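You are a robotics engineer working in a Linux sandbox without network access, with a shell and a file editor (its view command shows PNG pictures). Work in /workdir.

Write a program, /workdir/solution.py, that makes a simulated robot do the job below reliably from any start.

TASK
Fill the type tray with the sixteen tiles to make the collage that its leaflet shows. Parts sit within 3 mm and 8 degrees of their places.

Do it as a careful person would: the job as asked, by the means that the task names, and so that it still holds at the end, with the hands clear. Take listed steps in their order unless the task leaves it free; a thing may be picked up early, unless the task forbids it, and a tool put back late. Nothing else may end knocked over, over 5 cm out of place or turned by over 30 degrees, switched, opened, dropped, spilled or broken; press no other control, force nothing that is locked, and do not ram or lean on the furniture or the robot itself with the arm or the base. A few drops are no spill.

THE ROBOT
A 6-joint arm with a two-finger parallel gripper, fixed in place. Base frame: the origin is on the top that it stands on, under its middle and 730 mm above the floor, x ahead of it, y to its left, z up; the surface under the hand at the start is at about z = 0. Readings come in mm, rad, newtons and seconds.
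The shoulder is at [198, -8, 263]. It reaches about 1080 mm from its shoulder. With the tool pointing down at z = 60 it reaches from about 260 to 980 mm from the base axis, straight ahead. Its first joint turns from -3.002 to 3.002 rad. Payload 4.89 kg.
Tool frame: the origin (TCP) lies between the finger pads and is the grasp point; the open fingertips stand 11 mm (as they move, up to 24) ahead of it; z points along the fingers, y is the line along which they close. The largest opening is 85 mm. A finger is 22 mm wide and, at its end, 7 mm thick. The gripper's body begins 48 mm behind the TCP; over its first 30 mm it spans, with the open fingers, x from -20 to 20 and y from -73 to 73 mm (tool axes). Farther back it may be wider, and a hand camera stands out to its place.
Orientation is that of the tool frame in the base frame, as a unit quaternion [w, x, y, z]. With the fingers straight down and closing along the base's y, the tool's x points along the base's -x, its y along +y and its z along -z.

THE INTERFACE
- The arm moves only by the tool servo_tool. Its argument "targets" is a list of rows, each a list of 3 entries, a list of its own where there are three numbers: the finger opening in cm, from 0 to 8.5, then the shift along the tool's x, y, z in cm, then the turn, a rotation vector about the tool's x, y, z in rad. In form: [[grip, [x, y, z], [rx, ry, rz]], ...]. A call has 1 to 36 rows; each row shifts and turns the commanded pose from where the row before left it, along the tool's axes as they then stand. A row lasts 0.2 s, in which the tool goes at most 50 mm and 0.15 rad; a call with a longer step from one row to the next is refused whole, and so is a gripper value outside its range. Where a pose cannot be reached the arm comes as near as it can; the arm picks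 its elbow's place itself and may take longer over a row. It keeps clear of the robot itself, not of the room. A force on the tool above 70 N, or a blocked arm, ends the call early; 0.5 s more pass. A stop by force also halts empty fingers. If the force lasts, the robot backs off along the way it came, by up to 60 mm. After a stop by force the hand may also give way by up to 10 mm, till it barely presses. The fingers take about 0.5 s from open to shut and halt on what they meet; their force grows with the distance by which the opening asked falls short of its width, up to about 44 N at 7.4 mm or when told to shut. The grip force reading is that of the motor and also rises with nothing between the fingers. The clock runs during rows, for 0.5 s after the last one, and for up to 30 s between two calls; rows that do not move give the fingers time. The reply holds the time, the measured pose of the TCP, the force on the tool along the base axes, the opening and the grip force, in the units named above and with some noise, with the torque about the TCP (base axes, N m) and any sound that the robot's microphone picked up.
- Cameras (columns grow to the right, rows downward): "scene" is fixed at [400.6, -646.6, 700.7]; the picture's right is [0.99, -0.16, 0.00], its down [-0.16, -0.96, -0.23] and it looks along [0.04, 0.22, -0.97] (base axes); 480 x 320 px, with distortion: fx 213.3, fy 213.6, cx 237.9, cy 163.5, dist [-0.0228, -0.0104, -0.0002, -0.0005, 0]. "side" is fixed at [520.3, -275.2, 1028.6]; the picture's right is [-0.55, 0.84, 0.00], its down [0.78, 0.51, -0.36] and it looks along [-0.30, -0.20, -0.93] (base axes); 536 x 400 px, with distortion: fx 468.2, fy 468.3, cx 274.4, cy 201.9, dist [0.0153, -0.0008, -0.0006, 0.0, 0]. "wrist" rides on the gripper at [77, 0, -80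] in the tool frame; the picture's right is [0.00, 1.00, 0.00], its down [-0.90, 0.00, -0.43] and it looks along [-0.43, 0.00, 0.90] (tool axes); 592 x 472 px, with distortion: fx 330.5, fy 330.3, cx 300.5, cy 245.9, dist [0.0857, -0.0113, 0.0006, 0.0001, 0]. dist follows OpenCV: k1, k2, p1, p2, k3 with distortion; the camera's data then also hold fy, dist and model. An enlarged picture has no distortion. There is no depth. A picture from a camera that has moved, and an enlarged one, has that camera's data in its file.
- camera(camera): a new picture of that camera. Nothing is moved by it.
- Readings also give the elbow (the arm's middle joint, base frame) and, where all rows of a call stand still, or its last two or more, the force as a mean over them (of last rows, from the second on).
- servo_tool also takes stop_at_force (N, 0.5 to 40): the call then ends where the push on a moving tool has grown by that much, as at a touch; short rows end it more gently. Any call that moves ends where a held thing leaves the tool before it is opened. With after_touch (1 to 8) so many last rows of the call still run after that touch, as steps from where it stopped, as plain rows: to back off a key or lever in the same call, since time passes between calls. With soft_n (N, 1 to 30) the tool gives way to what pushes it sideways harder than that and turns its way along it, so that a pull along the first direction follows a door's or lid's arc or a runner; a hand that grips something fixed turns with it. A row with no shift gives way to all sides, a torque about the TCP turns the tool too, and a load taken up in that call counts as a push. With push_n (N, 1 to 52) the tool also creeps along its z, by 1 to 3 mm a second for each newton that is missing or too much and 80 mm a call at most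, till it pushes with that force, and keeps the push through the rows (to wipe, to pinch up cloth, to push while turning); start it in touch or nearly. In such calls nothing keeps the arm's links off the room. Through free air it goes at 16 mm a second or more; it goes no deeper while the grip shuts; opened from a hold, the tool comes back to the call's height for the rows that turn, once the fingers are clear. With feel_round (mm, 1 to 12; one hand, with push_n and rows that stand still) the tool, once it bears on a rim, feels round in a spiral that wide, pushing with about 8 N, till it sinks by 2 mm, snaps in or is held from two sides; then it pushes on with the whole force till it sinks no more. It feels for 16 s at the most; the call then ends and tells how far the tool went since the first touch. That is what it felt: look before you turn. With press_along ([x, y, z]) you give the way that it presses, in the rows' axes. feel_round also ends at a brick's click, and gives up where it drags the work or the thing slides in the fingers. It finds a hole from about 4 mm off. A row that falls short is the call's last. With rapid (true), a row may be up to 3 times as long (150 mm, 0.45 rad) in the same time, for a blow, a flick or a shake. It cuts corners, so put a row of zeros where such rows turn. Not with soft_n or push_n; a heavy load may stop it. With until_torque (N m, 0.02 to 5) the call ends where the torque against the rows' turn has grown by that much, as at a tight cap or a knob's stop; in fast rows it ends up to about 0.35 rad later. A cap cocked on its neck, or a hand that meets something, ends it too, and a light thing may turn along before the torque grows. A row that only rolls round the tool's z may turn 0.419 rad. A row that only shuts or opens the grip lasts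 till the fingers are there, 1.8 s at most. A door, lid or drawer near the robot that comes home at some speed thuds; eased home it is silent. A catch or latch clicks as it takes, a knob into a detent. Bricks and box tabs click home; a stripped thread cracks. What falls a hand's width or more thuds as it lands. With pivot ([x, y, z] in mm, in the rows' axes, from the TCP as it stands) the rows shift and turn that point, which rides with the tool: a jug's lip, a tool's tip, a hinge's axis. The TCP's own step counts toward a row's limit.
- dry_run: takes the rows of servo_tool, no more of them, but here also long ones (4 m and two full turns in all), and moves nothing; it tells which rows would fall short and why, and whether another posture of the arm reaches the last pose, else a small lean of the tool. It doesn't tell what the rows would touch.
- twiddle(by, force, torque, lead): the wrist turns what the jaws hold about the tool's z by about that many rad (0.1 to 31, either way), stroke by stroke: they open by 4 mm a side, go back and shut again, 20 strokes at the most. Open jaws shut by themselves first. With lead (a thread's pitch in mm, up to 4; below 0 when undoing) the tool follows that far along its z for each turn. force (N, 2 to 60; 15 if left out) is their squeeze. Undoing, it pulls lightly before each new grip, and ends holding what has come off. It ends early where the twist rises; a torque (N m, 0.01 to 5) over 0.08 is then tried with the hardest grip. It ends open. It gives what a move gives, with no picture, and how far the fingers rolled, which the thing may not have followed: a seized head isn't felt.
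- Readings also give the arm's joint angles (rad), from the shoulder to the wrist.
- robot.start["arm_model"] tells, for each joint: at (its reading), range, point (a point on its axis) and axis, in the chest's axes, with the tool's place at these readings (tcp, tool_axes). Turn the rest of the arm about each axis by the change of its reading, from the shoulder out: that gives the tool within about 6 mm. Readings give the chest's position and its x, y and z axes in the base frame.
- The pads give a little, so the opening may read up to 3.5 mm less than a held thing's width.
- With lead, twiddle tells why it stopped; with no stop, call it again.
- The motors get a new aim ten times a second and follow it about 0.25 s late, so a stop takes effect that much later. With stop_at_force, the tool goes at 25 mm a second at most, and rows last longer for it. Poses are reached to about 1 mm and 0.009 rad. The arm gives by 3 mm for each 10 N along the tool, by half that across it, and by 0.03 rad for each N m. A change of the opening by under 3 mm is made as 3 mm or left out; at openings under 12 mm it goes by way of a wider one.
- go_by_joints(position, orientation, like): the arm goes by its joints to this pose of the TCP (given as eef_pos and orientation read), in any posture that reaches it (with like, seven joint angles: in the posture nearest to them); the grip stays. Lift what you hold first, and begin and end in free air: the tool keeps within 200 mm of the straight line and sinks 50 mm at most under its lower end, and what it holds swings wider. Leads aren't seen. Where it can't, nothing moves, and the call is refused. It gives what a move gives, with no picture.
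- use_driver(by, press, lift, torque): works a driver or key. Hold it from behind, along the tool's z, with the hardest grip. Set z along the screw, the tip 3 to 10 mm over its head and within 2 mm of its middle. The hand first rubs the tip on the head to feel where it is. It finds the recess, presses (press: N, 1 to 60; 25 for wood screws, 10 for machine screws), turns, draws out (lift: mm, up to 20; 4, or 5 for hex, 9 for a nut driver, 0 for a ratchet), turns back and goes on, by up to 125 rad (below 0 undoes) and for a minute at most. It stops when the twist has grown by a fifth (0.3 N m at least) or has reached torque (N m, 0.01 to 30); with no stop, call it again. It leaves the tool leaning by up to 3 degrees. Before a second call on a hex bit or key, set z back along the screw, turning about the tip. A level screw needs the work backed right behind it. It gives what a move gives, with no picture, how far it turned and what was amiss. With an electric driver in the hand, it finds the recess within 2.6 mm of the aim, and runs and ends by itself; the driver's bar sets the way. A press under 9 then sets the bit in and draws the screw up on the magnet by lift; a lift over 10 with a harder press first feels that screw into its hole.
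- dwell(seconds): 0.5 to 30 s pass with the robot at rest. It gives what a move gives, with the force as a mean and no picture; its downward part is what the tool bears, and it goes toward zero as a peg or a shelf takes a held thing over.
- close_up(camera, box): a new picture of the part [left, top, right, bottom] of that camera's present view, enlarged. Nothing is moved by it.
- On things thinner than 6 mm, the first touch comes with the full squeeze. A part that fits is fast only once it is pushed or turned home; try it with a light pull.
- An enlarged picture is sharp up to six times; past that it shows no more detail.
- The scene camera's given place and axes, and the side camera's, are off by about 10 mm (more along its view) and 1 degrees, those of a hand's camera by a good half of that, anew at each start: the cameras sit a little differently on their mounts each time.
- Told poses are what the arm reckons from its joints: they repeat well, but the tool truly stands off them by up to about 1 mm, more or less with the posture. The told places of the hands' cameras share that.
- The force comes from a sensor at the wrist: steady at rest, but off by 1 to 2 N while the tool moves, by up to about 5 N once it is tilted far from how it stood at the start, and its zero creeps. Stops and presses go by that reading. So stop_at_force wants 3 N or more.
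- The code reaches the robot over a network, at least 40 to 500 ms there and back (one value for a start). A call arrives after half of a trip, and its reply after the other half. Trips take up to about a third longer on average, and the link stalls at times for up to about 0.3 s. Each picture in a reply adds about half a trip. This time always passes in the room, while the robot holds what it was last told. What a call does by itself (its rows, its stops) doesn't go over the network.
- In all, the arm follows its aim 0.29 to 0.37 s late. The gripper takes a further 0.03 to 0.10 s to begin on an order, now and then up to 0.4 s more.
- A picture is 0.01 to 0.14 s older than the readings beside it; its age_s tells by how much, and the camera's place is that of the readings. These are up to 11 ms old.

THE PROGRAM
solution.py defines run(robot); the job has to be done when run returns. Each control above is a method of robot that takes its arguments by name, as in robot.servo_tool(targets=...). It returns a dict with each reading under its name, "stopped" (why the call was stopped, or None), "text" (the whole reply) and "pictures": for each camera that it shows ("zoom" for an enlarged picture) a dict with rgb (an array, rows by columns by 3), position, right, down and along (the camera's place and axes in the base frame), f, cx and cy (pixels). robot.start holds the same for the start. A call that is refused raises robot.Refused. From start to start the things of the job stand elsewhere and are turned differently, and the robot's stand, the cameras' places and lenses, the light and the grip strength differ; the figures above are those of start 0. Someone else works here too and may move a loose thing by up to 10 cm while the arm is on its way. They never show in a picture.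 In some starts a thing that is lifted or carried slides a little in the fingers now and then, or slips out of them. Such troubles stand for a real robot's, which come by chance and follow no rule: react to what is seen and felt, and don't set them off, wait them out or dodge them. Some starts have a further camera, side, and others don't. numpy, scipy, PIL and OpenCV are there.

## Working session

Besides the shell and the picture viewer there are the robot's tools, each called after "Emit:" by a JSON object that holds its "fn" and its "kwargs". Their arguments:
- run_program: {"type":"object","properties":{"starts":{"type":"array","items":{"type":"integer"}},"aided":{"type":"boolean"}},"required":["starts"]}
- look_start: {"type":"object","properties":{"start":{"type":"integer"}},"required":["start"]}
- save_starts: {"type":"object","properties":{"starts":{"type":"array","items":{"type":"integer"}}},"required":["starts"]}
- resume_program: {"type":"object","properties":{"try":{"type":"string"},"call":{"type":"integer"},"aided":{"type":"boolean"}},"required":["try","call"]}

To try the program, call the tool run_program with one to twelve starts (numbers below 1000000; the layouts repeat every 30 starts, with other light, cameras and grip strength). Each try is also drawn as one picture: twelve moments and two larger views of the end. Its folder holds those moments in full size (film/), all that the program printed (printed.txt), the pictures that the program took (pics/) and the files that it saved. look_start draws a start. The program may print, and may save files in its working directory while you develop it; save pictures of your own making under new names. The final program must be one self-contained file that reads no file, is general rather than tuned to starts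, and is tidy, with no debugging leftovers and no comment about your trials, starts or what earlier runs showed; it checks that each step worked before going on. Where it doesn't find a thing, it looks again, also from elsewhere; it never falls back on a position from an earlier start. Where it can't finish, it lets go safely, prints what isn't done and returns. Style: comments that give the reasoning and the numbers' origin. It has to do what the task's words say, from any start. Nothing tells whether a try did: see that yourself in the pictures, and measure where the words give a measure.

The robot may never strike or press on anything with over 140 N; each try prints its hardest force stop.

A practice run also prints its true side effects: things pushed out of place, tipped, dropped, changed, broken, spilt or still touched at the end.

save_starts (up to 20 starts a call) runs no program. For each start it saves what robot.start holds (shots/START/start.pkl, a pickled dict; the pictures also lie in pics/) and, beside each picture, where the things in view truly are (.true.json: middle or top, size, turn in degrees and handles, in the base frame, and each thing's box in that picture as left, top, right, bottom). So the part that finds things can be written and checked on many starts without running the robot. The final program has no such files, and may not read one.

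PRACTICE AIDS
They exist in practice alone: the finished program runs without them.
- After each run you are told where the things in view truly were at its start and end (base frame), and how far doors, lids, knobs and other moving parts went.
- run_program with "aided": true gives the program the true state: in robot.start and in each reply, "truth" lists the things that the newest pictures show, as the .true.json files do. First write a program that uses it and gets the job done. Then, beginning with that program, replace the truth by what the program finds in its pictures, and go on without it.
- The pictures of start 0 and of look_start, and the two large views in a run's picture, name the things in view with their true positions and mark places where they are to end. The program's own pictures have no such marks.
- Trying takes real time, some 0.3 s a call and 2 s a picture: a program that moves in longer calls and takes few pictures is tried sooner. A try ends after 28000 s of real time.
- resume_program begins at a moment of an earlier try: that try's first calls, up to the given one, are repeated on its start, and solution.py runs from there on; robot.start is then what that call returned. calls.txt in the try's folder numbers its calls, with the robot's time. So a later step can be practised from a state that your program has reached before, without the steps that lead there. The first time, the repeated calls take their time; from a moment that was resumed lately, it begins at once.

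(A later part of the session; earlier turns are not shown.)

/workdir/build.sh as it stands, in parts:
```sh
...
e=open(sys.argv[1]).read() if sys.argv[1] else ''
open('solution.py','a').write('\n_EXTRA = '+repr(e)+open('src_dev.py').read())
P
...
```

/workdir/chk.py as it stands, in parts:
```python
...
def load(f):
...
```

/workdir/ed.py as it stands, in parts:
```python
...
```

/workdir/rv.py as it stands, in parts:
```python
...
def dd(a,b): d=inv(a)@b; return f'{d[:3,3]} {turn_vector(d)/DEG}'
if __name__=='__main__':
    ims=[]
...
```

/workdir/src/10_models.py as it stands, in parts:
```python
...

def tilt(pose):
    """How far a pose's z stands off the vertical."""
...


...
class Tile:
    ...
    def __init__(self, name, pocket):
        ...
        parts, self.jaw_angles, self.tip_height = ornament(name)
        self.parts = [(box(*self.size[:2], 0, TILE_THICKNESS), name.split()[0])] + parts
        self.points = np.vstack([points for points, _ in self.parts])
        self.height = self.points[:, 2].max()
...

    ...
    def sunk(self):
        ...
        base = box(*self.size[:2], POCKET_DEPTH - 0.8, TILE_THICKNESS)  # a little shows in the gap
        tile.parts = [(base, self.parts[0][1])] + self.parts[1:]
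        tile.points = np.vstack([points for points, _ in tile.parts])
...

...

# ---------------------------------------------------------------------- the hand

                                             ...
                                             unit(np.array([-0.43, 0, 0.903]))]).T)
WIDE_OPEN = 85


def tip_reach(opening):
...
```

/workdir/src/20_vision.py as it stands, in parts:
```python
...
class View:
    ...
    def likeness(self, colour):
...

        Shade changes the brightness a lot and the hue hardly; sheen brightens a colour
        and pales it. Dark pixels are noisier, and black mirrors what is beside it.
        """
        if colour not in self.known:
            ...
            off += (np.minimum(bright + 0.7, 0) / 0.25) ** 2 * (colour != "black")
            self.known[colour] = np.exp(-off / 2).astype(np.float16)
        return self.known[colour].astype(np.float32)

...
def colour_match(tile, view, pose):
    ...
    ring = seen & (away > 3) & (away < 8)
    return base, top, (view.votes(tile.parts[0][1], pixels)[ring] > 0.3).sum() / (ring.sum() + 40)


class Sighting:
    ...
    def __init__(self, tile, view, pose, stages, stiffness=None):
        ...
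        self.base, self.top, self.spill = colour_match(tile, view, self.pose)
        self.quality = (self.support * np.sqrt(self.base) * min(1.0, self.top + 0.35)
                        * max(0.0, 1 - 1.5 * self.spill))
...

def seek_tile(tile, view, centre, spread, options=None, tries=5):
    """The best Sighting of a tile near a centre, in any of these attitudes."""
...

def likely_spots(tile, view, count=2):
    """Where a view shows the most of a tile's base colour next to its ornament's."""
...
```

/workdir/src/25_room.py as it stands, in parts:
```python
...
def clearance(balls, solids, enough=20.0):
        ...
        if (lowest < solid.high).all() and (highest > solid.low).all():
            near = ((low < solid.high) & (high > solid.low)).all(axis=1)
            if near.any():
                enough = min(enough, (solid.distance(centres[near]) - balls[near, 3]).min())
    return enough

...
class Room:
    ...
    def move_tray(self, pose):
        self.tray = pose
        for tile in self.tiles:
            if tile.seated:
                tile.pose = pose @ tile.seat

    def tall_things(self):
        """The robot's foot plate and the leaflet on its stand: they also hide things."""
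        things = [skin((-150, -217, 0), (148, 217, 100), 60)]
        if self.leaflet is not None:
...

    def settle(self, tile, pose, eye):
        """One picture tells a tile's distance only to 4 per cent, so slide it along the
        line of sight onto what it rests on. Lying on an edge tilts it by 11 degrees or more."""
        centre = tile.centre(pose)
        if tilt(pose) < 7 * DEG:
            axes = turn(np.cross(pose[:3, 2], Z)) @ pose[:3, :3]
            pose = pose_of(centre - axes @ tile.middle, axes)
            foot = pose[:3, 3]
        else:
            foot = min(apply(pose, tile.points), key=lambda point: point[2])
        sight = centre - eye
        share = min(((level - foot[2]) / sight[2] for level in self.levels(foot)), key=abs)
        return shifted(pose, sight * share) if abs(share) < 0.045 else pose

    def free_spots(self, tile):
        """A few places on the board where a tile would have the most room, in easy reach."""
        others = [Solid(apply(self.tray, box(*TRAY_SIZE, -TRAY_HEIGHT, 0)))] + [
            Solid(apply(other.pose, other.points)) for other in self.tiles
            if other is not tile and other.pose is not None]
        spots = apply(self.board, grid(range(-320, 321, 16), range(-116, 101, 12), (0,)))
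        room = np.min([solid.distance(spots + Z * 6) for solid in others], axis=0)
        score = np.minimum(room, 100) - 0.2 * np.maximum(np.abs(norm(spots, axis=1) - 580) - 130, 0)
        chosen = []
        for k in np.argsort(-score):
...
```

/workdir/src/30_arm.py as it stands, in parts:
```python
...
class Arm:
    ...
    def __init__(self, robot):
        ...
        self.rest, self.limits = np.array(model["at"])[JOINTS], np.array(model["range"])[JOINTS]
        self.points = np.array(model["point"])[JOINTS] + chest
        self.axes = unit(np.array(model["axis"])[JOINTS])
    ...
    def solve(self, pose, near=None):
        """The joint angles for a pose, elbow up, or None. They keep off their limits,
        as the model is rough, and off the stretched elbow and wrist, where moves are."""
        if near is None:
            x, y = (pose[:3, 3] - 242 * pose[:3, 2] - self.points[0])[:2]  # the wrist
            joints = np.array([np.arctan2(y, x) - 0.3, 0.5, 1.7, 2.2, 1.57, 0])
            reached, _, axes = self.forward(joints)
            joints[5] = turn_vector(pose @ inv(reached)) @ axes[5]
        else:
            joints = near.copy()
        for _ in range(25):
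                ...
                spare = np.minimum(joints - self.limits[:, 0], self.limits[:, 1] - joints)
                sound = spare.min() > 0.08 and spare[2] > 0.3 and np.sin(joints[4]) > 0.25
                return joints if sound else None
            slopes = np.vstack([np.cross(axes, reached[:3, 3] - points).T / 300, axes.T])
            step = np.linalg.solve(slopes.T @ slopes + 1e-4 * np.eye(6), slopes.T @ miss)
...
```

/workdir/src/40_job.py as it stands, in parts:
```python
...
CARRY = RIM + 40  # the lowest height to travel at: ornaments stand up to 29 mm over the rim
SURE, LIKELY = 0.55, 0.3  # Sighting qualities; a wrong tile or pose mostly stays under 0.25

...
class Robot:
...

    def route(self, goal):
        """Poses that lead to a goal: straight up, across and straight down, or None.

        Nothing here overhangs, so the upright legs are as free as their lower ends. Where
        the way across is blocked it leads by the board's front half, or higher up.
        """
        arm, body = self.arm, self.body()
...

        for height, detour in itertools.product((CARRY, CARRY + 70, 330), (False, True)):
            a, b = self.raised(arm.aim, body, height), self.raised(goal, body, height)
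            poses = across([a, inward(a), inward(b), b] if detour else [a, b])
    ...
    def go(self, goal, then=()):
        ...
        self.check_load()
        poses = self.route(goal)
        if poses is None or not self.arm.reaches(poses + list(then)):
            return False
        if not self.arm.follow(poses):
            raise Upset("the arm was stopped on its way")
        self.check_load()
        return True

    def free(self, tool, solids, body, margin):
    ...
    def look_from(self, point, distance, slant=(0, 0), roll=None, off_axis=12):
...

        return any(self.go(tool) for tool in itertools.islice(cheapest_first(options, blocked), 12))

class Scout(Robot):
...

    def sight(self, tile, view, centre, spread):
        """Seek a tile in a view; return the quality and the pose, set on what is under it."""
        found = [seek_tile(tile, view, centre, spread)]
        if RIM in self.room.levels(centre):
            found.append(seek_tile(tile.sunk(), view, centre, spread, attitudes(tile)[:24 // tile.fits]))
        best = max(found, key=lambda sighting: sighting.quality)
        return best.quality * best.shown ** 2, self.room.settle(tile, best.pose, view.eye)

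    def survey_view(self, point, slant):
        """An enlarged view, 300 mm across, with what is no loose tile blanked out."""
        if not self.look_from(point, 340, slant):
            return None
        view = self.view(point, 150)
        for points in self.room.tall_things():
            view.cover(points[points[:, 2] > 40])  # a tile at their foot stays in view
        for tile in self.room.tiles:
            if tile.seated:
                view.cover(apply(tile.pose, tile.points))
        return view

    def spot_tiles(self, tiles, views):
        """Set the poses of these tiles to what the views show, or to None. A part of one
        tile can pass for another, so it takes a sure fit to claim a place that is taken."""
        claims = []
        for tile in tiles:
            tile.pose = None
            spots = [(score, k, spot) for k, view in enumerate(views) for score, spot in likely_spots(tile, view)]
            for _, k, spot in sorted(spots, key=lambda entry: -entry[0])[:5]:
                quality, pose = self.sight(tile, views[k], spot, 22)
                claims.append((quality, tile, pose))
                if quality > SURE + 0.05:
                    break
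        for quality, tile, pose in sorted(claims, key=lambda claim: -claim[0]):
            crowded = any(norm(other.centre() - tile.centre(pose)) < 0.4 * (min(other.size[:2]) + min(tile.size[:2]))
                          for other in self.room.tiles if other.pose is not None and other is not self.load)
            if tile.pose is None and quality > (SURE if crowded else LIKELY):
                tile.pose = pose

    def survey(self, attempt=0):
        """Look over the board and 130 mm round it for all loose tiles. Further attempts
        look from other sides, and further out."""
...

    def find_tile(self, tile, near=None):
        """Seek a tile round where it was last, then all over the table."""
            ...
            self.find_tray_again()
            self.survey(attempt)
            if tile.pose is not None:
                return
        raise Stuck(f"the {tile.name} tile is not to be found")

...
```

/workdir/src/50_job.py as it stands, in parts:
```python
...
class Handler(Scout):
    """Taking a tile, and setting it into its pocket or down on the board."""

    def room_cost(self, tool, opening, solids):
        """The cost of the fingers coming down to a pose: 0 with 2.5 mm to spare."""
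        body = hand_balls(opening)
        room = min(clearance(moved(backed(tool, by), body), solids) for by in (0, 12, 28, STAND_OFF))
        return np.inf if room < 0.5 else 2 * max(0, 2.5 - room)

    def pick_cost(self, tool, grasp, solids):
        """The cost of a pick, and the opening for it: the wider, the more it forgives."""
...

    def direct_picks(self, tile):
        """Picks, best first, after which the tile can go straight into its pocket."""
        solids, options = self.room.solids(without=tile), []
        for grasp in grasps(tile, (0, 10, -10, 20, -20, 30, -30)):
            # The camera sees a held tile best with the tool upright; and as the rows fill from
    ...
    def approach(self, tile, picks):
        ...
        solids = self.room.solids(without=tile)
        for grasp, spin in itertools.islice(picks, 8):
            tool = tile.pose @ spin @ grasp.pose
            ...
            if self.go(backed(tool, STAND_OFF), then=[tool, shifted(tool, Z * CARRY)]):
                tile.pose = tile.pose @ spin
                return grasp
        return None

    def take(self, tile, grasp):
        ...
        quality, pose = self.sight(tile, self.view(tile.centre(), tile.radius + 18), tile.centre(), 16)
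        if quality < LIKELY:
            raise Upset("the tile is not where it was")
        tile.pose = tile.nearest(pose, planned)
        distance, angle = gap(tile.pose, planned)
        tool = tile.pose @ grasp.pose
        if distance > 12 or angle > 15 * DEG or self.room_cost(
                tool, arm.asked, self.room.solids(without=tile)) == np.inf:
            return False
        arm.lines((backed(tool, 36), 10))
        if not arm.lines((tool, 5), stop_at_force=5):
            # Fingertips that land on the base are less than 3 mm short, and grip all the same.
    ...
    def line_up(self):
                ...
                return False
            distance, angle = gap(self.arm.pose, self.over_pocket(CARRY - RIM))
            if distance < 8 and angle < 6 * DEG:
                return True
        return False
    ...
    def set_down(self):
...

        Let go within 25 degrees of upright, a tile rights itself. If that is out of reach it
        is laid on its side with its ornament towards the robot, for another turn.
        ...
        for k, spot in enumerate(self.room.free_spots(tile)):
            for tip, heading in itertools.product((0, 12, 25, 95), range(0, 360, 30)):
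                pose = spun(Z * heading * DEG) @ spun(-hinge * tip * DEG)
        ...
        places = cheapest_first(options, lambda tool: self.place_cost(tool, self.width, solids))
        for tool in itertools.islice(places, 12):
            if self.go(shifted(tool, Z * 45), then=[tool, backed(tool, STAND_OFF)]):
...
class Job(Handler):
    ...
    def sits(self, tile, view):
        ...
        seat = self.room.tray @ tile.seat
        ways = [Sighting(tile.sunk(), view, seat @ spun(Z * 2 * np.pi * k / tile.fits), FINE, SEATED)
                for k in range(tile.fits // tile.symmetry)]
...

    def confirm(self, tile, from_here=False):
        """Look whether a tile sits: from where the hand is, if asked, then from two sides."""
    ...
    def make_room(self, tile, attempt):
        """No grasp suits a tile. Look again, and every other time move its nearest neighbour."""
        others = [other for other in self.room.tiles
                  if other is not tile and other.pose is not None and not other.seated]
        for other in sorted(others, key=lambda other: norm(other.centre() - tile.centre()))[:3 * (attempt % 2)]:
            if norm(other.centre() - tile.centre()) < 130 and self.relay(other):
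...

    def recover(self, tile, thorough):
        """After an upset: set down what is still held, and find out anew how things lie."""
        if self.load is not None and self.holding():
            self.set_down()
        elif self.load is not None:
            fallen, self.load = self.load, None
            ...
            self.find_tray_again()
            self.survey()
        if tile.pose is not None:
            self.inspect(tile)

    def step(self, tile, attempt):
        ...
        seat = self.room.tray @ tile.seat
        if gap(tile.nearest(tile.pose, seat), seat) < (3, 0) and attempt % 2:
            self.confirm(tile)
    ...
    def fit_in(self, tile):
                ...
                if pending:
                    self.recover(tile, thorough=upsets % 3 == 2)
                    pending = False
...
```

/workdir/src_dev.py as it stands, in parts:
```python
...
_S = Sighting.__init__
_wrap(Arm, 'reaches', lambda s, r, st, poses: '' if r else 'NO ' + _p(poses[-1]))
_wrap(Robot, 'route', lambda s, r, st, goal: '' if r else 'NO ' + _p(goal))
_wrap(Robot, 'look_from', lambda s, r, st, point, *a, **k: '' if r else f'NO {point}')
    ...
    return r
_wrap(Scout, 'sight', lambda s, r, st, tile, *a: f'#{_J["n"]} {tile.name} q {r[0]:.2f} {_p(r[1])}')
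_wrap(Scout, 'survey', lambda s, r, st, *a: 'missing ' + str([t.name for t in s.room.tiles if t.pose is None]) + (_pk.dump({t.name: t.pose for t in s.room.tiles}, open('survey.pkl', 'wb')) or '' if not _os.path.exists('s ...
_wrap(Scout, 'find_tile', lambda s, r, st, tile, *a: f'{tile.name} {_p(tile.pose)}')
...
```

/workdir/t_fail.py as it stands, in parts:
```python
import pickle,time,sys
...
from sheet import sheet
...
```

View /workdir/v/leaf.png

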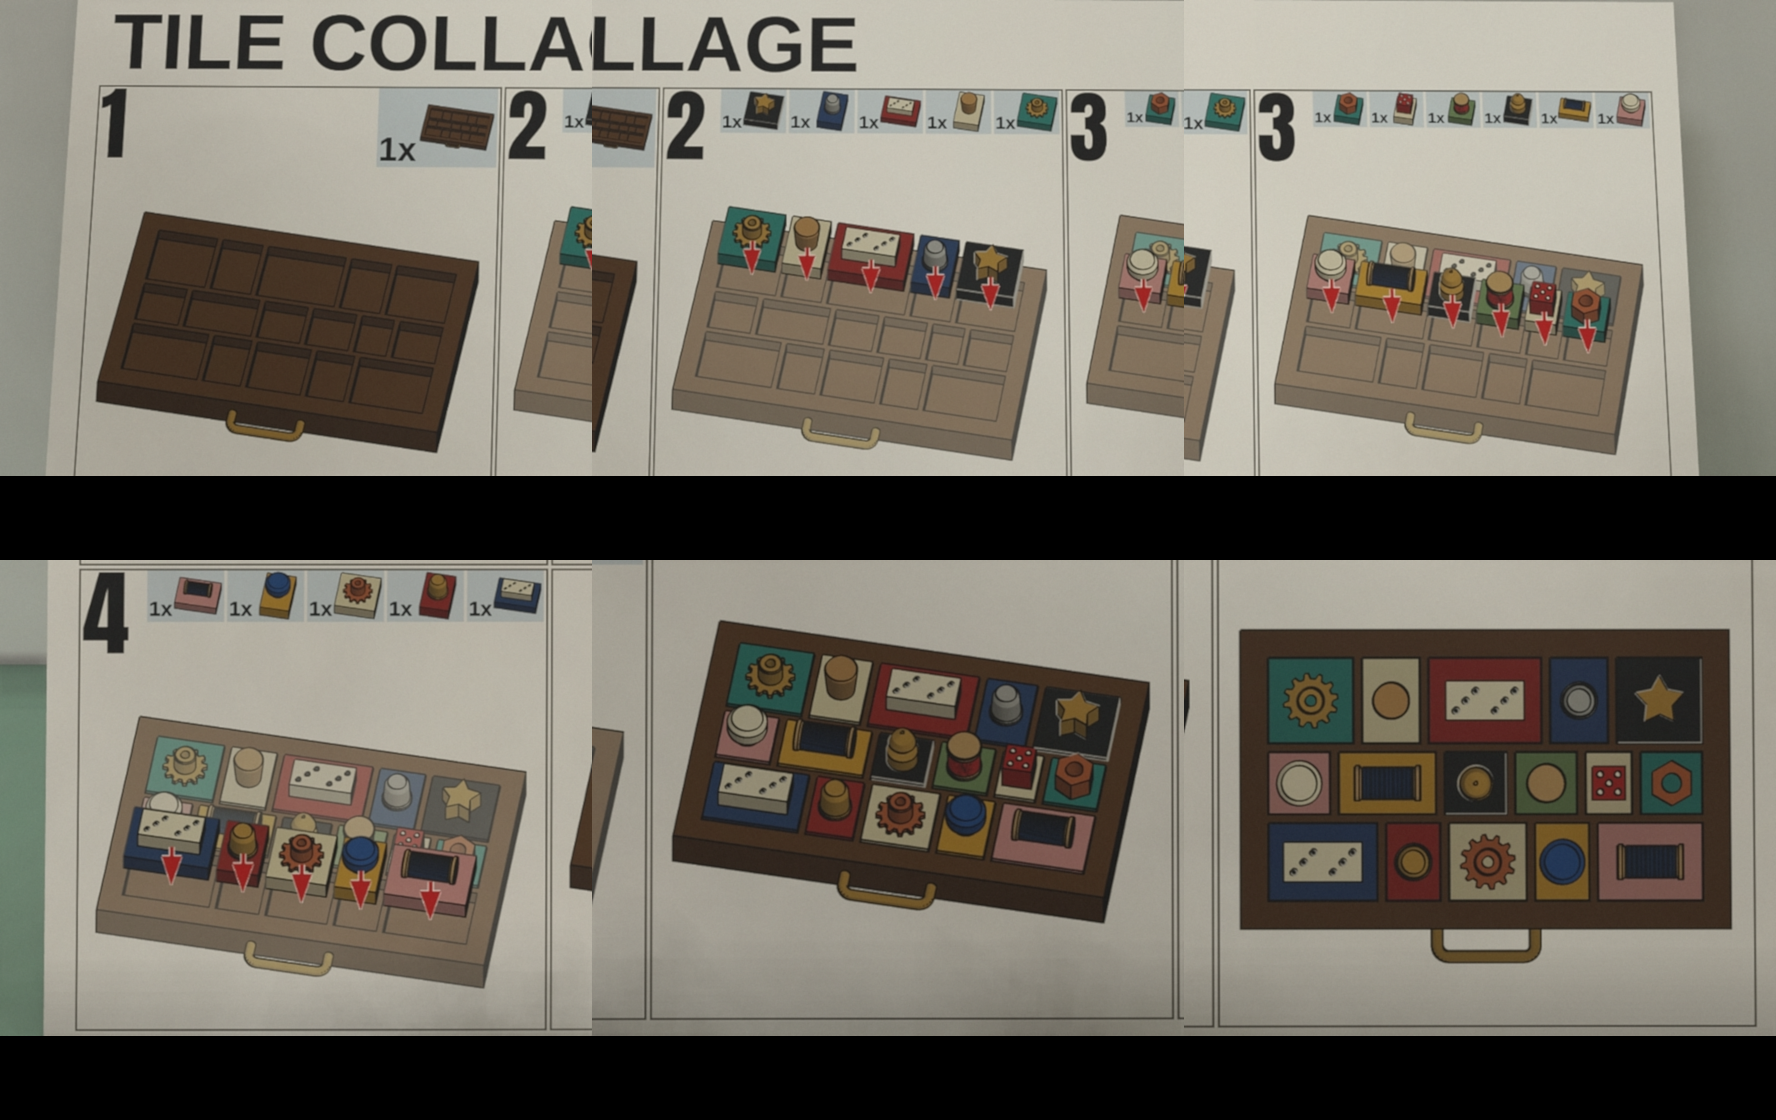

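```bash
cd /workdir; ls runs/004_start0/pics runs/005_start0/pics runs/006_start0/pics | head -80 | tr '\n' ' '; python - <<'E'
import cv2,glob
print(cv2.imread('v/leaf.png').shape)
E
```

```text
runs/004_start0/pics: 000_scene.json 000_scene.png 000_side.json 000_side.png 000_wrist.json 000_wrist.png 002_wrist.json 002_wrist.png 004_wrist.json 004_wrist.png 005_zoom.json 005_zoom.png 006_zoom.json 006_zoom.png  runs/005_start0/pics: 000_scene.json 000_scene.png 000_side.json 000_side.png 000_wrist.json 000_wrist.png 002_zoom.json 002_zoom.png 003_zoom.json 003_zoom.png 004_zoom.json 004_zoom.png 006_wrist.json 006_wrist.png 008_zoom.json 008_zoom.png 009_zoom.json 009_zoom.png 010_zoom.json 010_zoom.png 012_wrist.json 012_wrist.png 015_wrist.json 015_wrist.png  runs/006_start0/pics: 000_scene.json 000_scene.png 000_side.json 000_side.png 000_wrist.json 000_wrist.png 019_wrist.json 019_wrist.png 021_wrist.json 021_wrist.png 024_wrist.json 024_wrist.png 026_wrist.json 026_wrist.png 029_wrist.json 029_wrist.png 031_wrist.json 031_wrist.png 034_wrist.json 034_wrist.png 036_wrist.json 036_wrist.png 039_wrist.json 039_wrist.png 041_wrist.json 041_wrist.png 044_wrist.json 044_wrist.png 047_zoom.json 047_zoom.png 050_zoom.json 050_zoom.png 052_zoom.json 052_zoom.png 056_zoom.json 056_zoom.png 058_zoom.json (1120, 1776, 3)
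```

```bash
cd /workdir; grep -n "cog" runs/010_start0/log.txt | cut -c1-150; python - <<'E'
from rv import *
im=cv2.imread('v/leaf.png')
a=cv2.resize(im[655:745,1265:1355],(476,476),interpolation=cv2.INTER_CUBIC); b=cv2.resize(im[817:907,1443:1533],(476,476),interpolation=cv2.INTER_CUBIC)
ims=[a,b]
for n in range(18,50):
    d,v=rec('10_0',n)
    if d['cur']=='teal cog' and d['who'] in('take','confirm'): ims.append(draw(v,mask=False)[:,58:534])
cv2.imwrite('v/a.png',sheet(ims,2,476,476))
E
```

```text
29:84 sight #17 teal cog q 0.85 [257.8 -622.8 12.0 y56.8 t0.0]
47:84 sight #17 cream cog q 0.75 [98.3 -494.9 0.0 y37.1 t0.0]
88:== teal cog [257.8 -622.8 12.0 y56.8 t0.0]
89:246 approach teal cog ang 90 pitch 0 base 00 spare 20 lean 0
90:246 sight #34 teal cog q 0.68 [257.8 -622.3 12.0 y56.8 t0.0]
95:273 sits #37 teal cog True q0.84(s0.89 b0.91 t0.66 x0.00) [-0.04  0.21 -0.  ] [- 
96:273 fit_in teal cog seated=True
```

View /workdir/v/a.png

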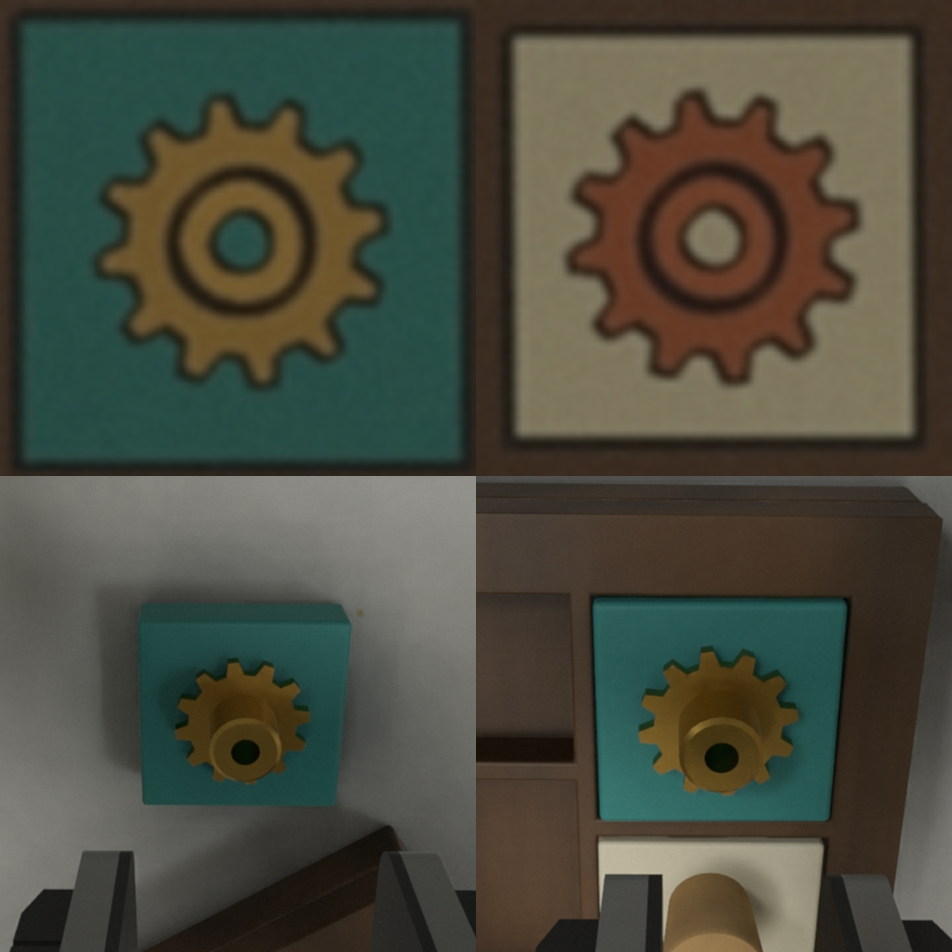

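```bash
cd /workdir; python - <<'E'
from rv import *
class R: start=pickle.load(open('shots/0/start.pkl','rb'))
d,v=rec('10_0',51); arm=Arm(R)
tile=pose_of((189.9,-690.1,12.7),turn(Z*90.1*DEG)); tool=tile@inv(d['held'])
np.set_printoptions(precision=2)
for p in (tool,backed(tool,55),shifted(backed(tool,55),Z*40),shifted(backed(tool,55),Z*250)):
    print(p[:3,3],arm.solve(p))
print(arm.limits.T)
E
```

```text
[ 195.02 -698.92   53.06] [-1.48  1.2   0.67  1.22  1.84 -0.34]
[ 212.75 -729.51   95.19] None
[ 212.75 -729.51  135.19] None
[ 212.75 -729.51  345.19] None
[[-2.97 -1.66  0.03 -1.15 -2.97 -3.05]
 [ 2.97  1.95  2.86  4.76  2.97  3.05]]
```

```bash
cd /workdir; cat > /tmp/e1.py <<'E'
exec(open('/workdir/ed.py').read())
edit('src/20_vision.py',[
("""            self.known[colour] = np.exp(-off / 2).astype(np.float16)
""","""            mirrored = self.likeness("table") if colour == "steel" else 0
            self.known[colour] = np.maximum(np.exp(-off / 2), mirrored).astype(np.float16)
"""),
("""        and pales it. Dark pixels are noisier, and black mirrors what is beside it.
""","""        and pales it. Dark pixels are noisier; black and steel mirror what is beside them.
"""),
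(("def seek_tile(","def likely_spots"),'''def turned_ways(tile, view, pose, stiffness=None):
    """A Sighting for each turn of a tile that leaves its base alike but not its ornament."""
    return [Sighting(tile, view, pose @ spun(Z * 2 * np.pi * k / tile.fits), FINE, stiffness)
            for k in range(tile.fits // tile.symmetry)]


def seek_tile(tile, view, centre, spread, options, worth=lambda sighting: sighting.quality):
    """The Sighting of a tile near a centre that is worth most, in any of these attitudes."""
    unlike = []
    for pose in match_tile(tile, view, centre, spread, options):
        if len(unlike) < 5 and all(gap(tile.nearest(pose, other), other)[1] > 28 * DEG
                                   for other in unlike):
            unlike.append(pose)
    best = max((Sighting(tile, view, pose, ROUGH) for pose in unlike), key=worth)
    return max(turned_ways(tile, view, best.pose), key=lambda way: way.agreement)


'''),
("""        self.quality = (self.support""","""        self.agreement = self.support + self.base + self.top
        self.quality = (self.support"""),
])
edit('src/25_room.py',[
(("    def settle(","    def free_spots"),'''    def settle(self, tile, pose, eye):
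        """A seen pose, set on what it rests on, and the odds that a tile lies like that.

        One picture tells a tile's distance only to 4 per cent, so it may slide that far along
        the line of sight. Lying on an edge tilts a tile by 11 degrees or more.
        """
        centre, odds = tile.centre(pose), 1.0 if tilt(pose) < 40 * DEG else 0.85
        if tilt(pose) < 7 * DEG:
            axes = turn(np.cross(pose[:3, 2], Z)) @ pose[:3, :3]
            pose = pose_of(centre - axes @ tile.middle, axes)
            foot = pose[:3, 3]
        else:
            foot = min(apply(pose, tile.points), key=lambda point: point[2])
        sight = centre - eye
        share = min(((level - foot[2]) / sight[2] for level in self.levels(foot)), key=abs)
        if abs(share) < 0.045:
            return shifted(pose, sight * share), odds
        # Only another tile can hold it up there, and nothing lets it sink any lower.
        perched = share > 0 and any(norm(other.centre() - centre) < other.radius + tile.radius
                                    for other in self.others(tile))
        return pose, 0.75 if perched else 0.4

'''),
("""    def tall_things(self):""",'''    def others(self, tile):
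        """The tiles, but for one, whose places are known."""
        return [other for other in self.tiles if other is not tile and other.pose is not None]

    def tall_things(self):'''),
("""        for tile in self.tiles:
            if tile is not without and tile.pose is not None:
                shapes += [apply(tile.pose, points) for points, _ in tile.parts]
""","""        for tile in self.others(without):
            shapes += [apply(tile.pose, points) for points, _ in tile.parts]
"""),
("""        others = [Solid(apply(self.tray, box(*TRAY_SIZE, -TRAY_HEIGHT, 0)))] + [
            Solid(apply(other.pose, other.points)) for other in self.tiles
            if other is not tile and other.pose is not None]
""","""        others = [Solid(apply(other.pose, other.points)) for other in self.others(tile)]
        others.append(Solid(apply(self.tray, box(*TRAY_SIZE, -TRAY_HEIGHT, 0))))
"""),
("""        things = [skin((-150, -217, 0), (148, 217, 100), 60)]""","""        things = [skin(*FOOT_PLATE, 60)]"""),
])
edit('src/10_models.py',[
("""WIDE_OPEN = 85
""","""WIDE_OPEN = 85
FOOT_PLATE = (-150, -217, 0), (148, 217, 100)  # its lowest and highest corner
"""),
("""# ---------------------------------------------------------------------- the hand""","""# --------------------------------------------------------------------- the robot"""),
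("""        self.parts = [(box(*self.size[:2], 0, TILE_THICKNESS), name.split()[0])] + parts
""","""        self.colour = name.split()[0]
        self.parts = [(box(*self.size[:2], 0, TILE_THICKNESS), self.colour)] + parts
"""),
("(base, self.parts[0][1])","(base, self.colour)"),
])
s=open('/workdir/src/20_vision.py').read().replace('tile.parts[0][1]','tile.colour'); open('/workdir/src/20_vision.py','w').write(s)
edit('src/30_arm.py',[
("""        self.points = np.array(model["point"])""","""        self.limits[0, 0] = -2.0  # where dry_run has the elbow meet the mast on the foot plate
        self.points = np.array(model["point"])"""),
('''        """The joint angles for a pose, elbow up, or None. They keep off their limits,
        as the model is rough, and off the stretched elbow and wrist, where moves are."""
''','''        """The joint angles for a pose, elbow up, or None.

        They keep off their limits, as the model is rough, and off a stretched elbow or wrist,
        where small moves take large turns. On the way, from `near`, half the margins will do.
        """
'''),
("""                sound = spare.min() > 0.08 and spare[2] > 0.3 and np.sin(joints[4]) > 0.25
                return joints if sound else None
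""","""                margin = min(spare.min() / 0.08, spare[2] / 0.3, np.sin(joints[4]) / 0.25)
                return joints if margin > (1 if near is None else 0.5) else None
"""),
])
edit('src/40_job.py',[
("""    def route(self, goal):
        \"\"\"Poses that lead to a goal: straight up, across and straight down, or None.

        Nothing here overhangs, so the upright legs are as free as their lower ends. Where
        the way across is blocked it leads by the board's front half, or higher up.
""","""    def route(self, goal, detour):
        \"\"\"Poses that lead to a goal: straight up, across and straight down, or None.

        Nothing here overhangs, so the upright legs are as free as their lower ends. The way
        across is as low as it can be; a detour leads it by the board's front half.
"""),
("""        for height, detour in itertools.product((CARRY, CARRY + 70, 330), (False, True)):
""","""        for height in (CARRY, CARRY + 70, 330):
"""),
("""        poses = self.route(goal)
        if poses is None or not self.arm.reaches(poses + list(then)):
            return False
        if not self.arm.follow(poses):
            raise Upset("the arm was stopped on its way")
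        self.check_load()
        return True
""","""        for detour in (False, True):
            poses = self.route(goal, detour)
            if poses and self.arm.reaches(poses + list(then)):
                if not self.arm.follow(poses):
                    raise Upset("the arm was stopped on its way")
                self.check_load()
                return True
        return False
"""),
("cheapest_first(options, blocked), 12))","cheapest_first(options, blocked), TRIES))"),
("""SURE, LIKELY =""","""TRIES = 30  # so many poses, best first, are put to the robot before it is given up
SURE, LIKELY ="""),
(("    def sight(self",None),'''    def sight(self, tile, view, centre, spread):
        """Seek a tile in a view; return the quality and the pose, set on what is under it."""
        def worth(sighting):
            odds = self.room.settle(tile, sighting.pose, view.eye)[1]
            return sighting.quality * sighting.shown ** 2 * odds

        options = attitudes(tile)
        found = [seek_tile(tile, view, centre, spread, options, worth)]
        if RIM in self.room.levels(centre):
            upright = [axes for axes in options if axes[2, 2] == 1]
            found.append(seek_tile(tile.sunk(), view, centre, spread, upright, worth))
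        best = max(found, key=worth)
        return worth(best), self.room.settle(tile, best.pose, view.eye)[0]

    def survey_views(self, points, attempt):
        """Enlarged views of these points, 300 mm across. Each attempt has another slant."""
        views = []
        for point in points:
            if self.look_from(point, 340, polar(20 * (attempt > 0), attempt * 2.1)):
                views.append(self.view(point, 150))
                for points in self.room.tall_things():
                    views[-1].cover(points[points[:, 2] > 40])  # a tile at their foot stays in view
        return views

    def survey_points(self, wide):
        """Points whose views cover the board and 130 mm round it or, wide, 280 mm."""
        xs, ys = (((-460, -230, 0, 230, 460), (-290, -50, 170)) if wide else
                  ((-345, -115, 115, 345), (-125, 110)))
        points = apply(self.room.board, np.array(
            [(x, y, 0) for k, y in enumerate(ys) for x in xs[::(-1) ** k]]))
        # Those on the foot plate move out beside it, ahead or to the side, whichever is nearer.
        for point in points:
            depths = np.add(FOOT_PLATE[1][:2], 80) - (point[0], abs(point[1]))
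            if depths.min() > 0:
                point += depths.min() * (X if depths[0] < depths[1] else Y * np.sign(point[1]))
        return points

    def claims(self, tile, views):
        """The poses that a tile may have in these views, each with its quality, best first."""
        spots = [(score, view, spot) for view in views for score, spot in likely_spots(tile, view)]
        found = []
        for _, view, spot in sorted(spots, key=lambda entry: -entry[0])[:5]:
            found.append(self.sight(tile, view, spot, 22))
            if found[-1][0] > SURE + 0.05:
                break
        return sorted((claim for claim in found if claim[0] > LIKELY), key=lambda claim: -claim[0])

    def survey(self, attempt=0):
        """Look over the board for all loose tiles. A part of a large tile can pass for a small
        one, so the large ones come first, and each is blanked out once it is found."""
        views = self.survey_views(self.survey_points(wide=False), attempt)
        for tile in sorted(self.room.tiles, key=lambda tile: (not tile.seated, -tile.size.prod())):
            claims = [(1, tile.pose)] if tile.seated else self.claims(tile, views)
            for quality, pose in claims[:1]:
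                tile.pose = pose
                for view in views if quality > (SURE + LIKELY) / 2 else ():
                    view.cover(apply(pose, tile.points))

    def verify(self, tile, pose, attempt):
        """Look from close by whether a tile is near a pose, and take down how it lies.
        That takes a sure fit, or two from different sides that agree."""
        for look in range(attempt, attempt + 3):
            centre = tile.centre(pose)
            if self.look_from(centre, 200, polar(26 if look else 12, 3 + look * 2.1), off_axis=18):
                quality, seen = self.sight(tile, self.view(centre, tile.radius + 35), centre, 35)
                if quality < LIKELY:
                    break
                if quality > SURE or near(tile.nearest(seen, pose), pose, 5, 12):
                    tile.pose = seen
                    return True
                pose = seen
        return False

    def find_tile(self, tile, last=None):
        """Seek a tile round where it was last, then all over the table, from several sides."""
        tile.pose = None
        rounds = [[last]] * 2 * (last is not None)
        rounds += [self.survey_points(wide) for wide in (False, True, False, True)]
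        for attempt, points in enumerate(rounds):
            views = self.survey_views(points, attempt)
            twins = [other for other in self.room.others(tile) if other.colour == tile.colour]
            for view, twin in itertools.product(views, twins):
                if twin.seated or Sighting(twin, view, twin.pose, ROUGH[1:]).quality > LIKELY:
                    view.cover(apply(twin.pose, twin.points))
            if any(self.verify(tile, pose, attempt) for _, pose in self.claims(tile, views)[:3]):
                return
            if len(points) > 1:
                self.find_tray_again()  # it may have been moved, with tiles that now mislead
        raise Stuck(f"the {tile.name} tile is not to be found")

    def inspect(self, tile, attempt=0):
        """Look at a tile from close by, and seek it further off if it isn't there."""
        if tile.pose is None:
            self.find_tile(tile)
        elif not self.verify(tile, tile.pose, attempt):
            self.find_tile(tile, tile.centre())

'''),
])
edit('src/10_models.py',[
('''def tilt(pose):''','''def near(a, b, distance, degrees):
    apart, angle = gap(a, b)
    return apart < distance and angle < degrees * DEG


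def tilt(pose):''')])
s=open('/workdir/src/30_arm.py').read()
s=s.replace('near=None','before=None').replace('if near is None','if before is None').replace('near.copy()','before.copy()').replace('from `near`','from `before`')
open('/workdir/src/30_arm.py','w').write(s)
edit('src/25_room.py',[("""            near = ((low < solid.high) & (high > solid.low)).all(axis=1)
            if near.any():
                enough = min(enough, (solid.distance(centres[near]) - balls[near, 3]).min())
""","""            close = ((low < solid.high) & (high > solid.low)).all(axis=1)
            if close.any():
                enough = min(enough, (solid.distance(centres[close]) - balls[close, 3]).min())
""")])
edit('src/50_job.py',[
(("    def pick_cost","    def direct_picks"),'''    def in_reach(self, tool, opening, solids):
        """Whether the arm is free at a pose, and at those from which it comes down to it."""
        return all(self.free(pose, solids, hand_balls(opening), 0)
                   for pose in (tool, backed(tool, STAND_OFF), shifted(tool, Z * CARRY)))

    def pick_cost(self, tool, grasp, solids):
        """The cost of a pick, and the opening for it: the wider, the more it forgives.
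        A way that was tried on this tile before costs more, so that a failure isn't repeated."""
        cost, opening = min((self.room_cost(tool, grasp.width + spare, solids) + price,
                             grasp.width + spare) for spare, price in ((20, 0), (12, 1), (7, 3)))
        if cost == np.inf or not self.in_reach(tool, opening, solids):
            return np.inf, opening
        return cost + sum(near(tool, earlier, 30, 25) for earlier in self.tried), opening

    def place_cost(self, tool, width, solids):
        """The cost of bringing a tile of this width to a pose, and of letting go there."""
        cost = self.room_cost(tool, width + RELEASE, solids)
        return cost if cost < np.inf and self.in_reach(tool, width, solids) else np.inf

'''),
('''    """Taking a tile, and setting it into its pocket or down on the board."""
''','''    """Taking a tile, and setting it into its pocket or down on the board."""

    def __init__(self, robot):
        super().__init__(robot)
        self.tried = []  # the tool's poses in the picks so far
'''),
("(0, 10, -10, 20, -20, 30, -30)","range(-40, 41, 10)"),
("itertools.islice(picks, 8)","itertools.islice(picks, TRIES)"),
("itertools.islice(places, 12)","itertools.islice(places, TRIES)"),
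("""                tile.pose = tile.pose @ spin
""","""                tile.pose = tile.pose @ spin
                self.tried.append(tool)
"""),
("""        if quality < LIKELY:
            raise Upset("the tile is not where it was")
        tile.pose = tile.nearest(pose, planned)
        distance, angle = gap(tile.pose, planned)
        tool = tile.pose @ grasp.pose
        if distance > 12 or angle > 15 * DEG or self.room_cost(
                tool, arm.asked, self.room.solids(without=tile)) == np.inf:
            return False
""","""        pose = tile.nearest(pose, planned)
        as_planned = near(pose, planned, 12, 15)
        if quality < (LIKELY if as_planned else SURE):
            raise Upset("the tile is not where it was")
        tile.pose, tool = pose, pose @ grasp.pose
        if not as_planned or self.room_cost(tool, arm.asked, self.room.solids(tile)) == np.inf:
            return False
"""),
("""            distance, angle = gap(self.arm.pose, self.over_pocket(CARRY - RIM))
            if distance < 8 and angle < 6 * DEG:
""","""            if near(self.arm.pose, self.over_pocket(CARRY - RIM), 8, 6):
"""),
("itertools.product((0, 12, 25, 95), range(0, 360, 30))","itertools.product((0, 12, 25, 35, 95, 120, 150), range(0, 360, 30))"),
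("Let go within 25 degrees","Let go within 35 degrees"),
(("        ways = [Sighting(tile.sunk()","    def confirm"),'''        ways = turned_ways(tile.sunk(), view, seat, SEATED)
        return (ways[0].quality > LIKELY and near(ways[0].pose, seat, 2, 4)
                and ways[0].agreement > max(way.agreement for way in ways) - 0.05)

'''),
("""        others = [other for other in self.room.tiles
                  if other is not tile and other.pose is not None and not other.seated]
""","""        others = [other for other in self.room.others(tile) if not other.seated]
"""),
("""            self.survey()
        if tile.pose is not None:
            self.inspect(tile)
""","""            self.survey(attempt)
        if tile is not fallen:
            self.inspect(tile, attempt)
"""),
("def recover(self, tile, thorough):","def recover(self, tile, attempt, thorough):"),
("""        if self.load is not None and self.holding():
            self.set_down()
        elif self.load""","""        fallen = None
        if self.load is not None and self.holding():
            self.set_down()
        elif self.load"""),
("self.recover(tile, thorough=upsets % 3 == 2)","self.recover(tile, attempt, thorough=upsets % 4 == 3)"),
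("gap(tile.nearest(tile.pose, seat), seat) < (3, 0) and attempt % 2","near(tile.nearest(tile.pose, seat), seat, 4, 6) and attempt % 3 != 2"),
])
edit('src_dev.py',[("lambda s, r, st, goal: '' if r else 'NO ' + _p(goal))","lambda s, r, st, goal, d: '' if r or not d else 'NO ' + _p(goal))"),
("_wrap(Scout, 'find_tile'","_wrap(Scout, 'verify', lambda s, r, st, tile, *a: f'{tile.name} {r}')\n_wrap(Scout, 'find_tile'"),
("_wrap(Arm, 'reaches', lambda s, r, st, poses: '' if r else 'NO ' + _p(poses[-1]))","_wrap(Arm, 'reaches', lambda s, r, st, poses: '' if r else 'NO ' + _p(poses[-1]) + f' {s.solve(poses[-1])}')"),
("_wrap(Scout, 'sight', lambda s, r, st, tile, *a: f'#{_J[\"n\"]} {tile.name} q {r[0]:.2f} {_p(r[1])}')","_wrap(Scout, 'sight', lambda s, r, st, tile, *a: f'#{_J[\"n\"]} {tile.name} q {r[0]:.2f} {_p(r[1])}' + ('' if _J.get('cur') else ' (first)'))"),
])
E
python /tmp/e1.py && grep -n "seek_tile" src/*.py t_*.py && ./build.sh dev
```

```text
src/20_vision.py:381:def seek_tile(tile, view, centre, spread, options, worth=lambda sighting: sighting.quality):
src/40_job.py:228:        found = [seek_tile(tile, view, centre, spread, options, worth)]
src/40_job.py:231:            found.append(seek_tile(tile.sunk(), view, centre, spread, upright, worth))
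src/50_job.py:131:            other = seek_tile(tile, view, tile.centre(expected), 12, swings)
t_dbg.py:11:    v=views[k]; s=seek_tile(t,v,sp,22); im=draw(v,[(tile_edges(t,v,s.pose),s.pose,(0,255,0))]); c=v.project(sp).astype(int)
t_seek.py:11:    s=seek_tile(t,v,t.centre(W)+[6,-5,0],20); g=min((gap(W@a,s.pose) for a in t.alike()),key=lambda x:x[1])
```

```bash
cd /workdir; sed -i 's/seek_tile(t,v,sp,22)/seek_tile(t,v,sp,22,attitudes(t))/' t_dbg.py; cat > t_survey.py <<'E'
from rv import *
def truth(start):
    T={}
    for f in glob.glob(f'/workdir/shots/{start%30}/pics/*.true.json'):
        for t in json.load(open(f))['things']: T[t['name'].replace(' tile','')]=t
    return T
def bbc(t,pose):
    return apply(pose,(t.points.min(0)+t.points.max(0))/2)
def first_views(r):
    views=[]; n=1
    while True:
        d,v=rec(r,n); n+=1
        if d['cur']: break
        if d['who'].startswith('survey_view'):
            for p in d['room'].tall_things(): v.cover(p[p[:,2]>40])
            views.append(v); room=d['room']
    return views,room
if __name__=='__main__':
  for r in sys.argv[1:]:
    start=int(rundir(r).split('start')[-1]); T=truth(start); views,room=first_views(r)
    J=Scout.__new__(Scout); J.room=room; J.load=None; claims=[]; f=J.sight
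    def g(tile,*a):
        q,p=f(tile,*a); claims.append((tile,q,p)); return q,p
    J.sight=g; J.survey_views=lambda *a:views; t0=time.time(); J.survey(); good=[];bad=[];out=[]
    for t,q,p in claims:
        if t.name in T: (good if norm(bbc(t,p)-T[t.name]['centre'])<15 else bad).append((round(q,2),t.name))
    for t in room.tiles:
        if t.pose is None: out.append(f'MISSING {t.name}')
        elif t.name in T:
            e=bbc(t,t.pose)-T[t.name]['centre']; dt=tilt(t.pose)/DEG-T[t.name]['tilt']
            if norm(e)>4 or abs(dt)>8: out.append(f"{t.name} {e.round(0)} tilt {tilt(t.pose)/DEG:.0f}/{T[t.name]['tilt']}")
    best={}
    for q,n_ in good: best[n_]=max(q,best.get(n_,0))
    print(r,f'{time.time()-t0:.0f}s worst good',sorted((float(q),n_) for n_,q in best.items())[:3],'top bad',[(float(q),n_) for q,n_ in sorted(bad)[-2:]],out)
E
python t_survey.py 9 10_0 10_2 10_5
cat > t_false.py <<'E'
from rv import *
res=[]
for r in sys.argv[1:]:
  for n in range(1,200):
    if not os.path.exists(f'{rundir(r)}/rec/{n:03d}.pkl'): break
    d,v=rec(r,n)
    if d['who'] not in('take',): continue
    J=Scout.__new__(Scout); J.room=d['room']; cur=d['T'][d['cur']]
    q0=J.sight(cur,v,d['point'],16)[0]; out=[]
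    for t in d['room'].tiles:
        if t is cur: continue
        q,p=J.sight(t,v,d['point'],16)
        if q>0.22: out.append(f'{t.name} {q:.2f} t{tilt(p)/DEG:.0f}')
    print(r,n,cur.name,round(q0,2),out,flush=True)
E
time python t_false.py 10_0 10_2
```

```text
9 13s worst good [(0.54, 'pink knob'), (0.59, 'blue thimble'), (0.59, 'cream cog')] top bad [(0.09, 'cream cog'), (0.17, 'cream cog')] []
10_0 10s worst good [(0.57, 'blue thimble'), (0.57, 'pink knob'), (0.68, 'black finial')] top bad [(0.0, 'blue thimble'), (0.02, 'blue thimble')] []
10_2 19s worst good [(0.0, 'black finial'), (0.42, 'blue thimble'), (0.43, 'black star')] top bad [(0.18, 'black finial'), (0.18, 'blue thimble')] ['blue thimble [-6.  1. -2.] tilt 126/0', 'MISSING black finial', 'cream cog [ 1. -2.  4.] tilt 11/0']
10_5 15s worst good [(0.3, 'green reel'), (0.38, 'blue thimble'), (0.59, 'black star')] top bad [(0.19, 'blue thimble')] ['blue thimble [-1.  6. -2.] tilt 129/0', 'MISSING green reel', 'MISSING black finial']
10_0 18 black star 0.79 []
10_0 22 blue thimble 0.7 ['blue domino 0.24 t17']
10_0 26 red domino 0.72 ['cream die 0.23 t116']
10_0 30 cream cork 0.76 []
10_0 34 teal cog 0.68 []
10_0 38 teal nut 0.72 []
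10_0 42 cream die 0.84 []
10_0 46 green reel 0.71 []
10_0 50 black finial 0.73 []
10_2 18 black star 0.77 []
10_2 22 blue thimble 0.5 []
10_2 23 blue thimble 0.43 []
real	1m29.428s
user	1m29.460s
sys	0m0.112s
```

```bash
cd /workdir; sed -i 's/mirrored = self.likeness("table") if colour == "steel" else 0/mirrored = self.likeness("table") \/ 2 if colour == "steel" else 0/' src/20_vision.py; cat > t_dbg.py <<'E'
from t_survey import *
ims=[]
for r,name in zip(sys.argv[1::2],sys.argv[2::2]):
    views,room=first_views(r); t=[t for t in room.tiles if t.name==name][0]; T=truth(int(rundir(r).split('start')[-1]))[name]
    c=np.array(T['centre']); J=Scout.__new__(Scout); J.room=room
    for v in views:
        px=v.project(c)
        if not(0<px[0]<592 and 0<px[1]<472): continue
        q,p=J.sight(t,v,c,22); s=Sighting(t,v,p,FINE); px=px.astype(int)
        im=draw(v,[(tile_edges(t,v,s.pose),s.pose,(0,255,0))]); im=cv2.copyMakeBorder(im,60,60,60,60,0)[px[1]:px[1]+120,px[0]:px[0]+120]; im=cv2.resize(im,None,fx=3,fy=3,interpolation=cv2.INTER_CUBIC)
        cv2.putText(im,f'{q:.2f} t{tilt(p)/DEG:.0f} s{s.support:.2f} b{s.base:.2f} t{s.top:.2f} x{s.spill:.2f}',(4,20),0,.5,(0,255,255),1); ims.append(im); print(r,name,px,[round(float(a),3) for a,b in likely_spots(t,v) if norm(b-c)<25])
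cv2.imwrite('v/a.png',sheet(ims,4,360,360))
E
python t_dbg.py 10_2 'blue thimble' 10_5 'blue thimble' 10_2 'black finial' 10_5 'green reel' 10_5 'black finial' 10_2 'cream cog' 10_2 'black star'
```

```text
10_2 blue thimble [334 125] [0.027]
10_5 blue thimble [411 182] [0.027, 0.014]
10_2 black finial [239 282] []
10_2 black finial [558 462] [0.005]
10_5 green reel [580 272] [0.101, 0.02]
10_5 black finial [572  80] []
10_2 cream cog [353 247] [0.118]
10_2 black star [ 58 432] [0.029]
10_2 black star [566 291] [0.06]
10_2 black star [232  90] []
```

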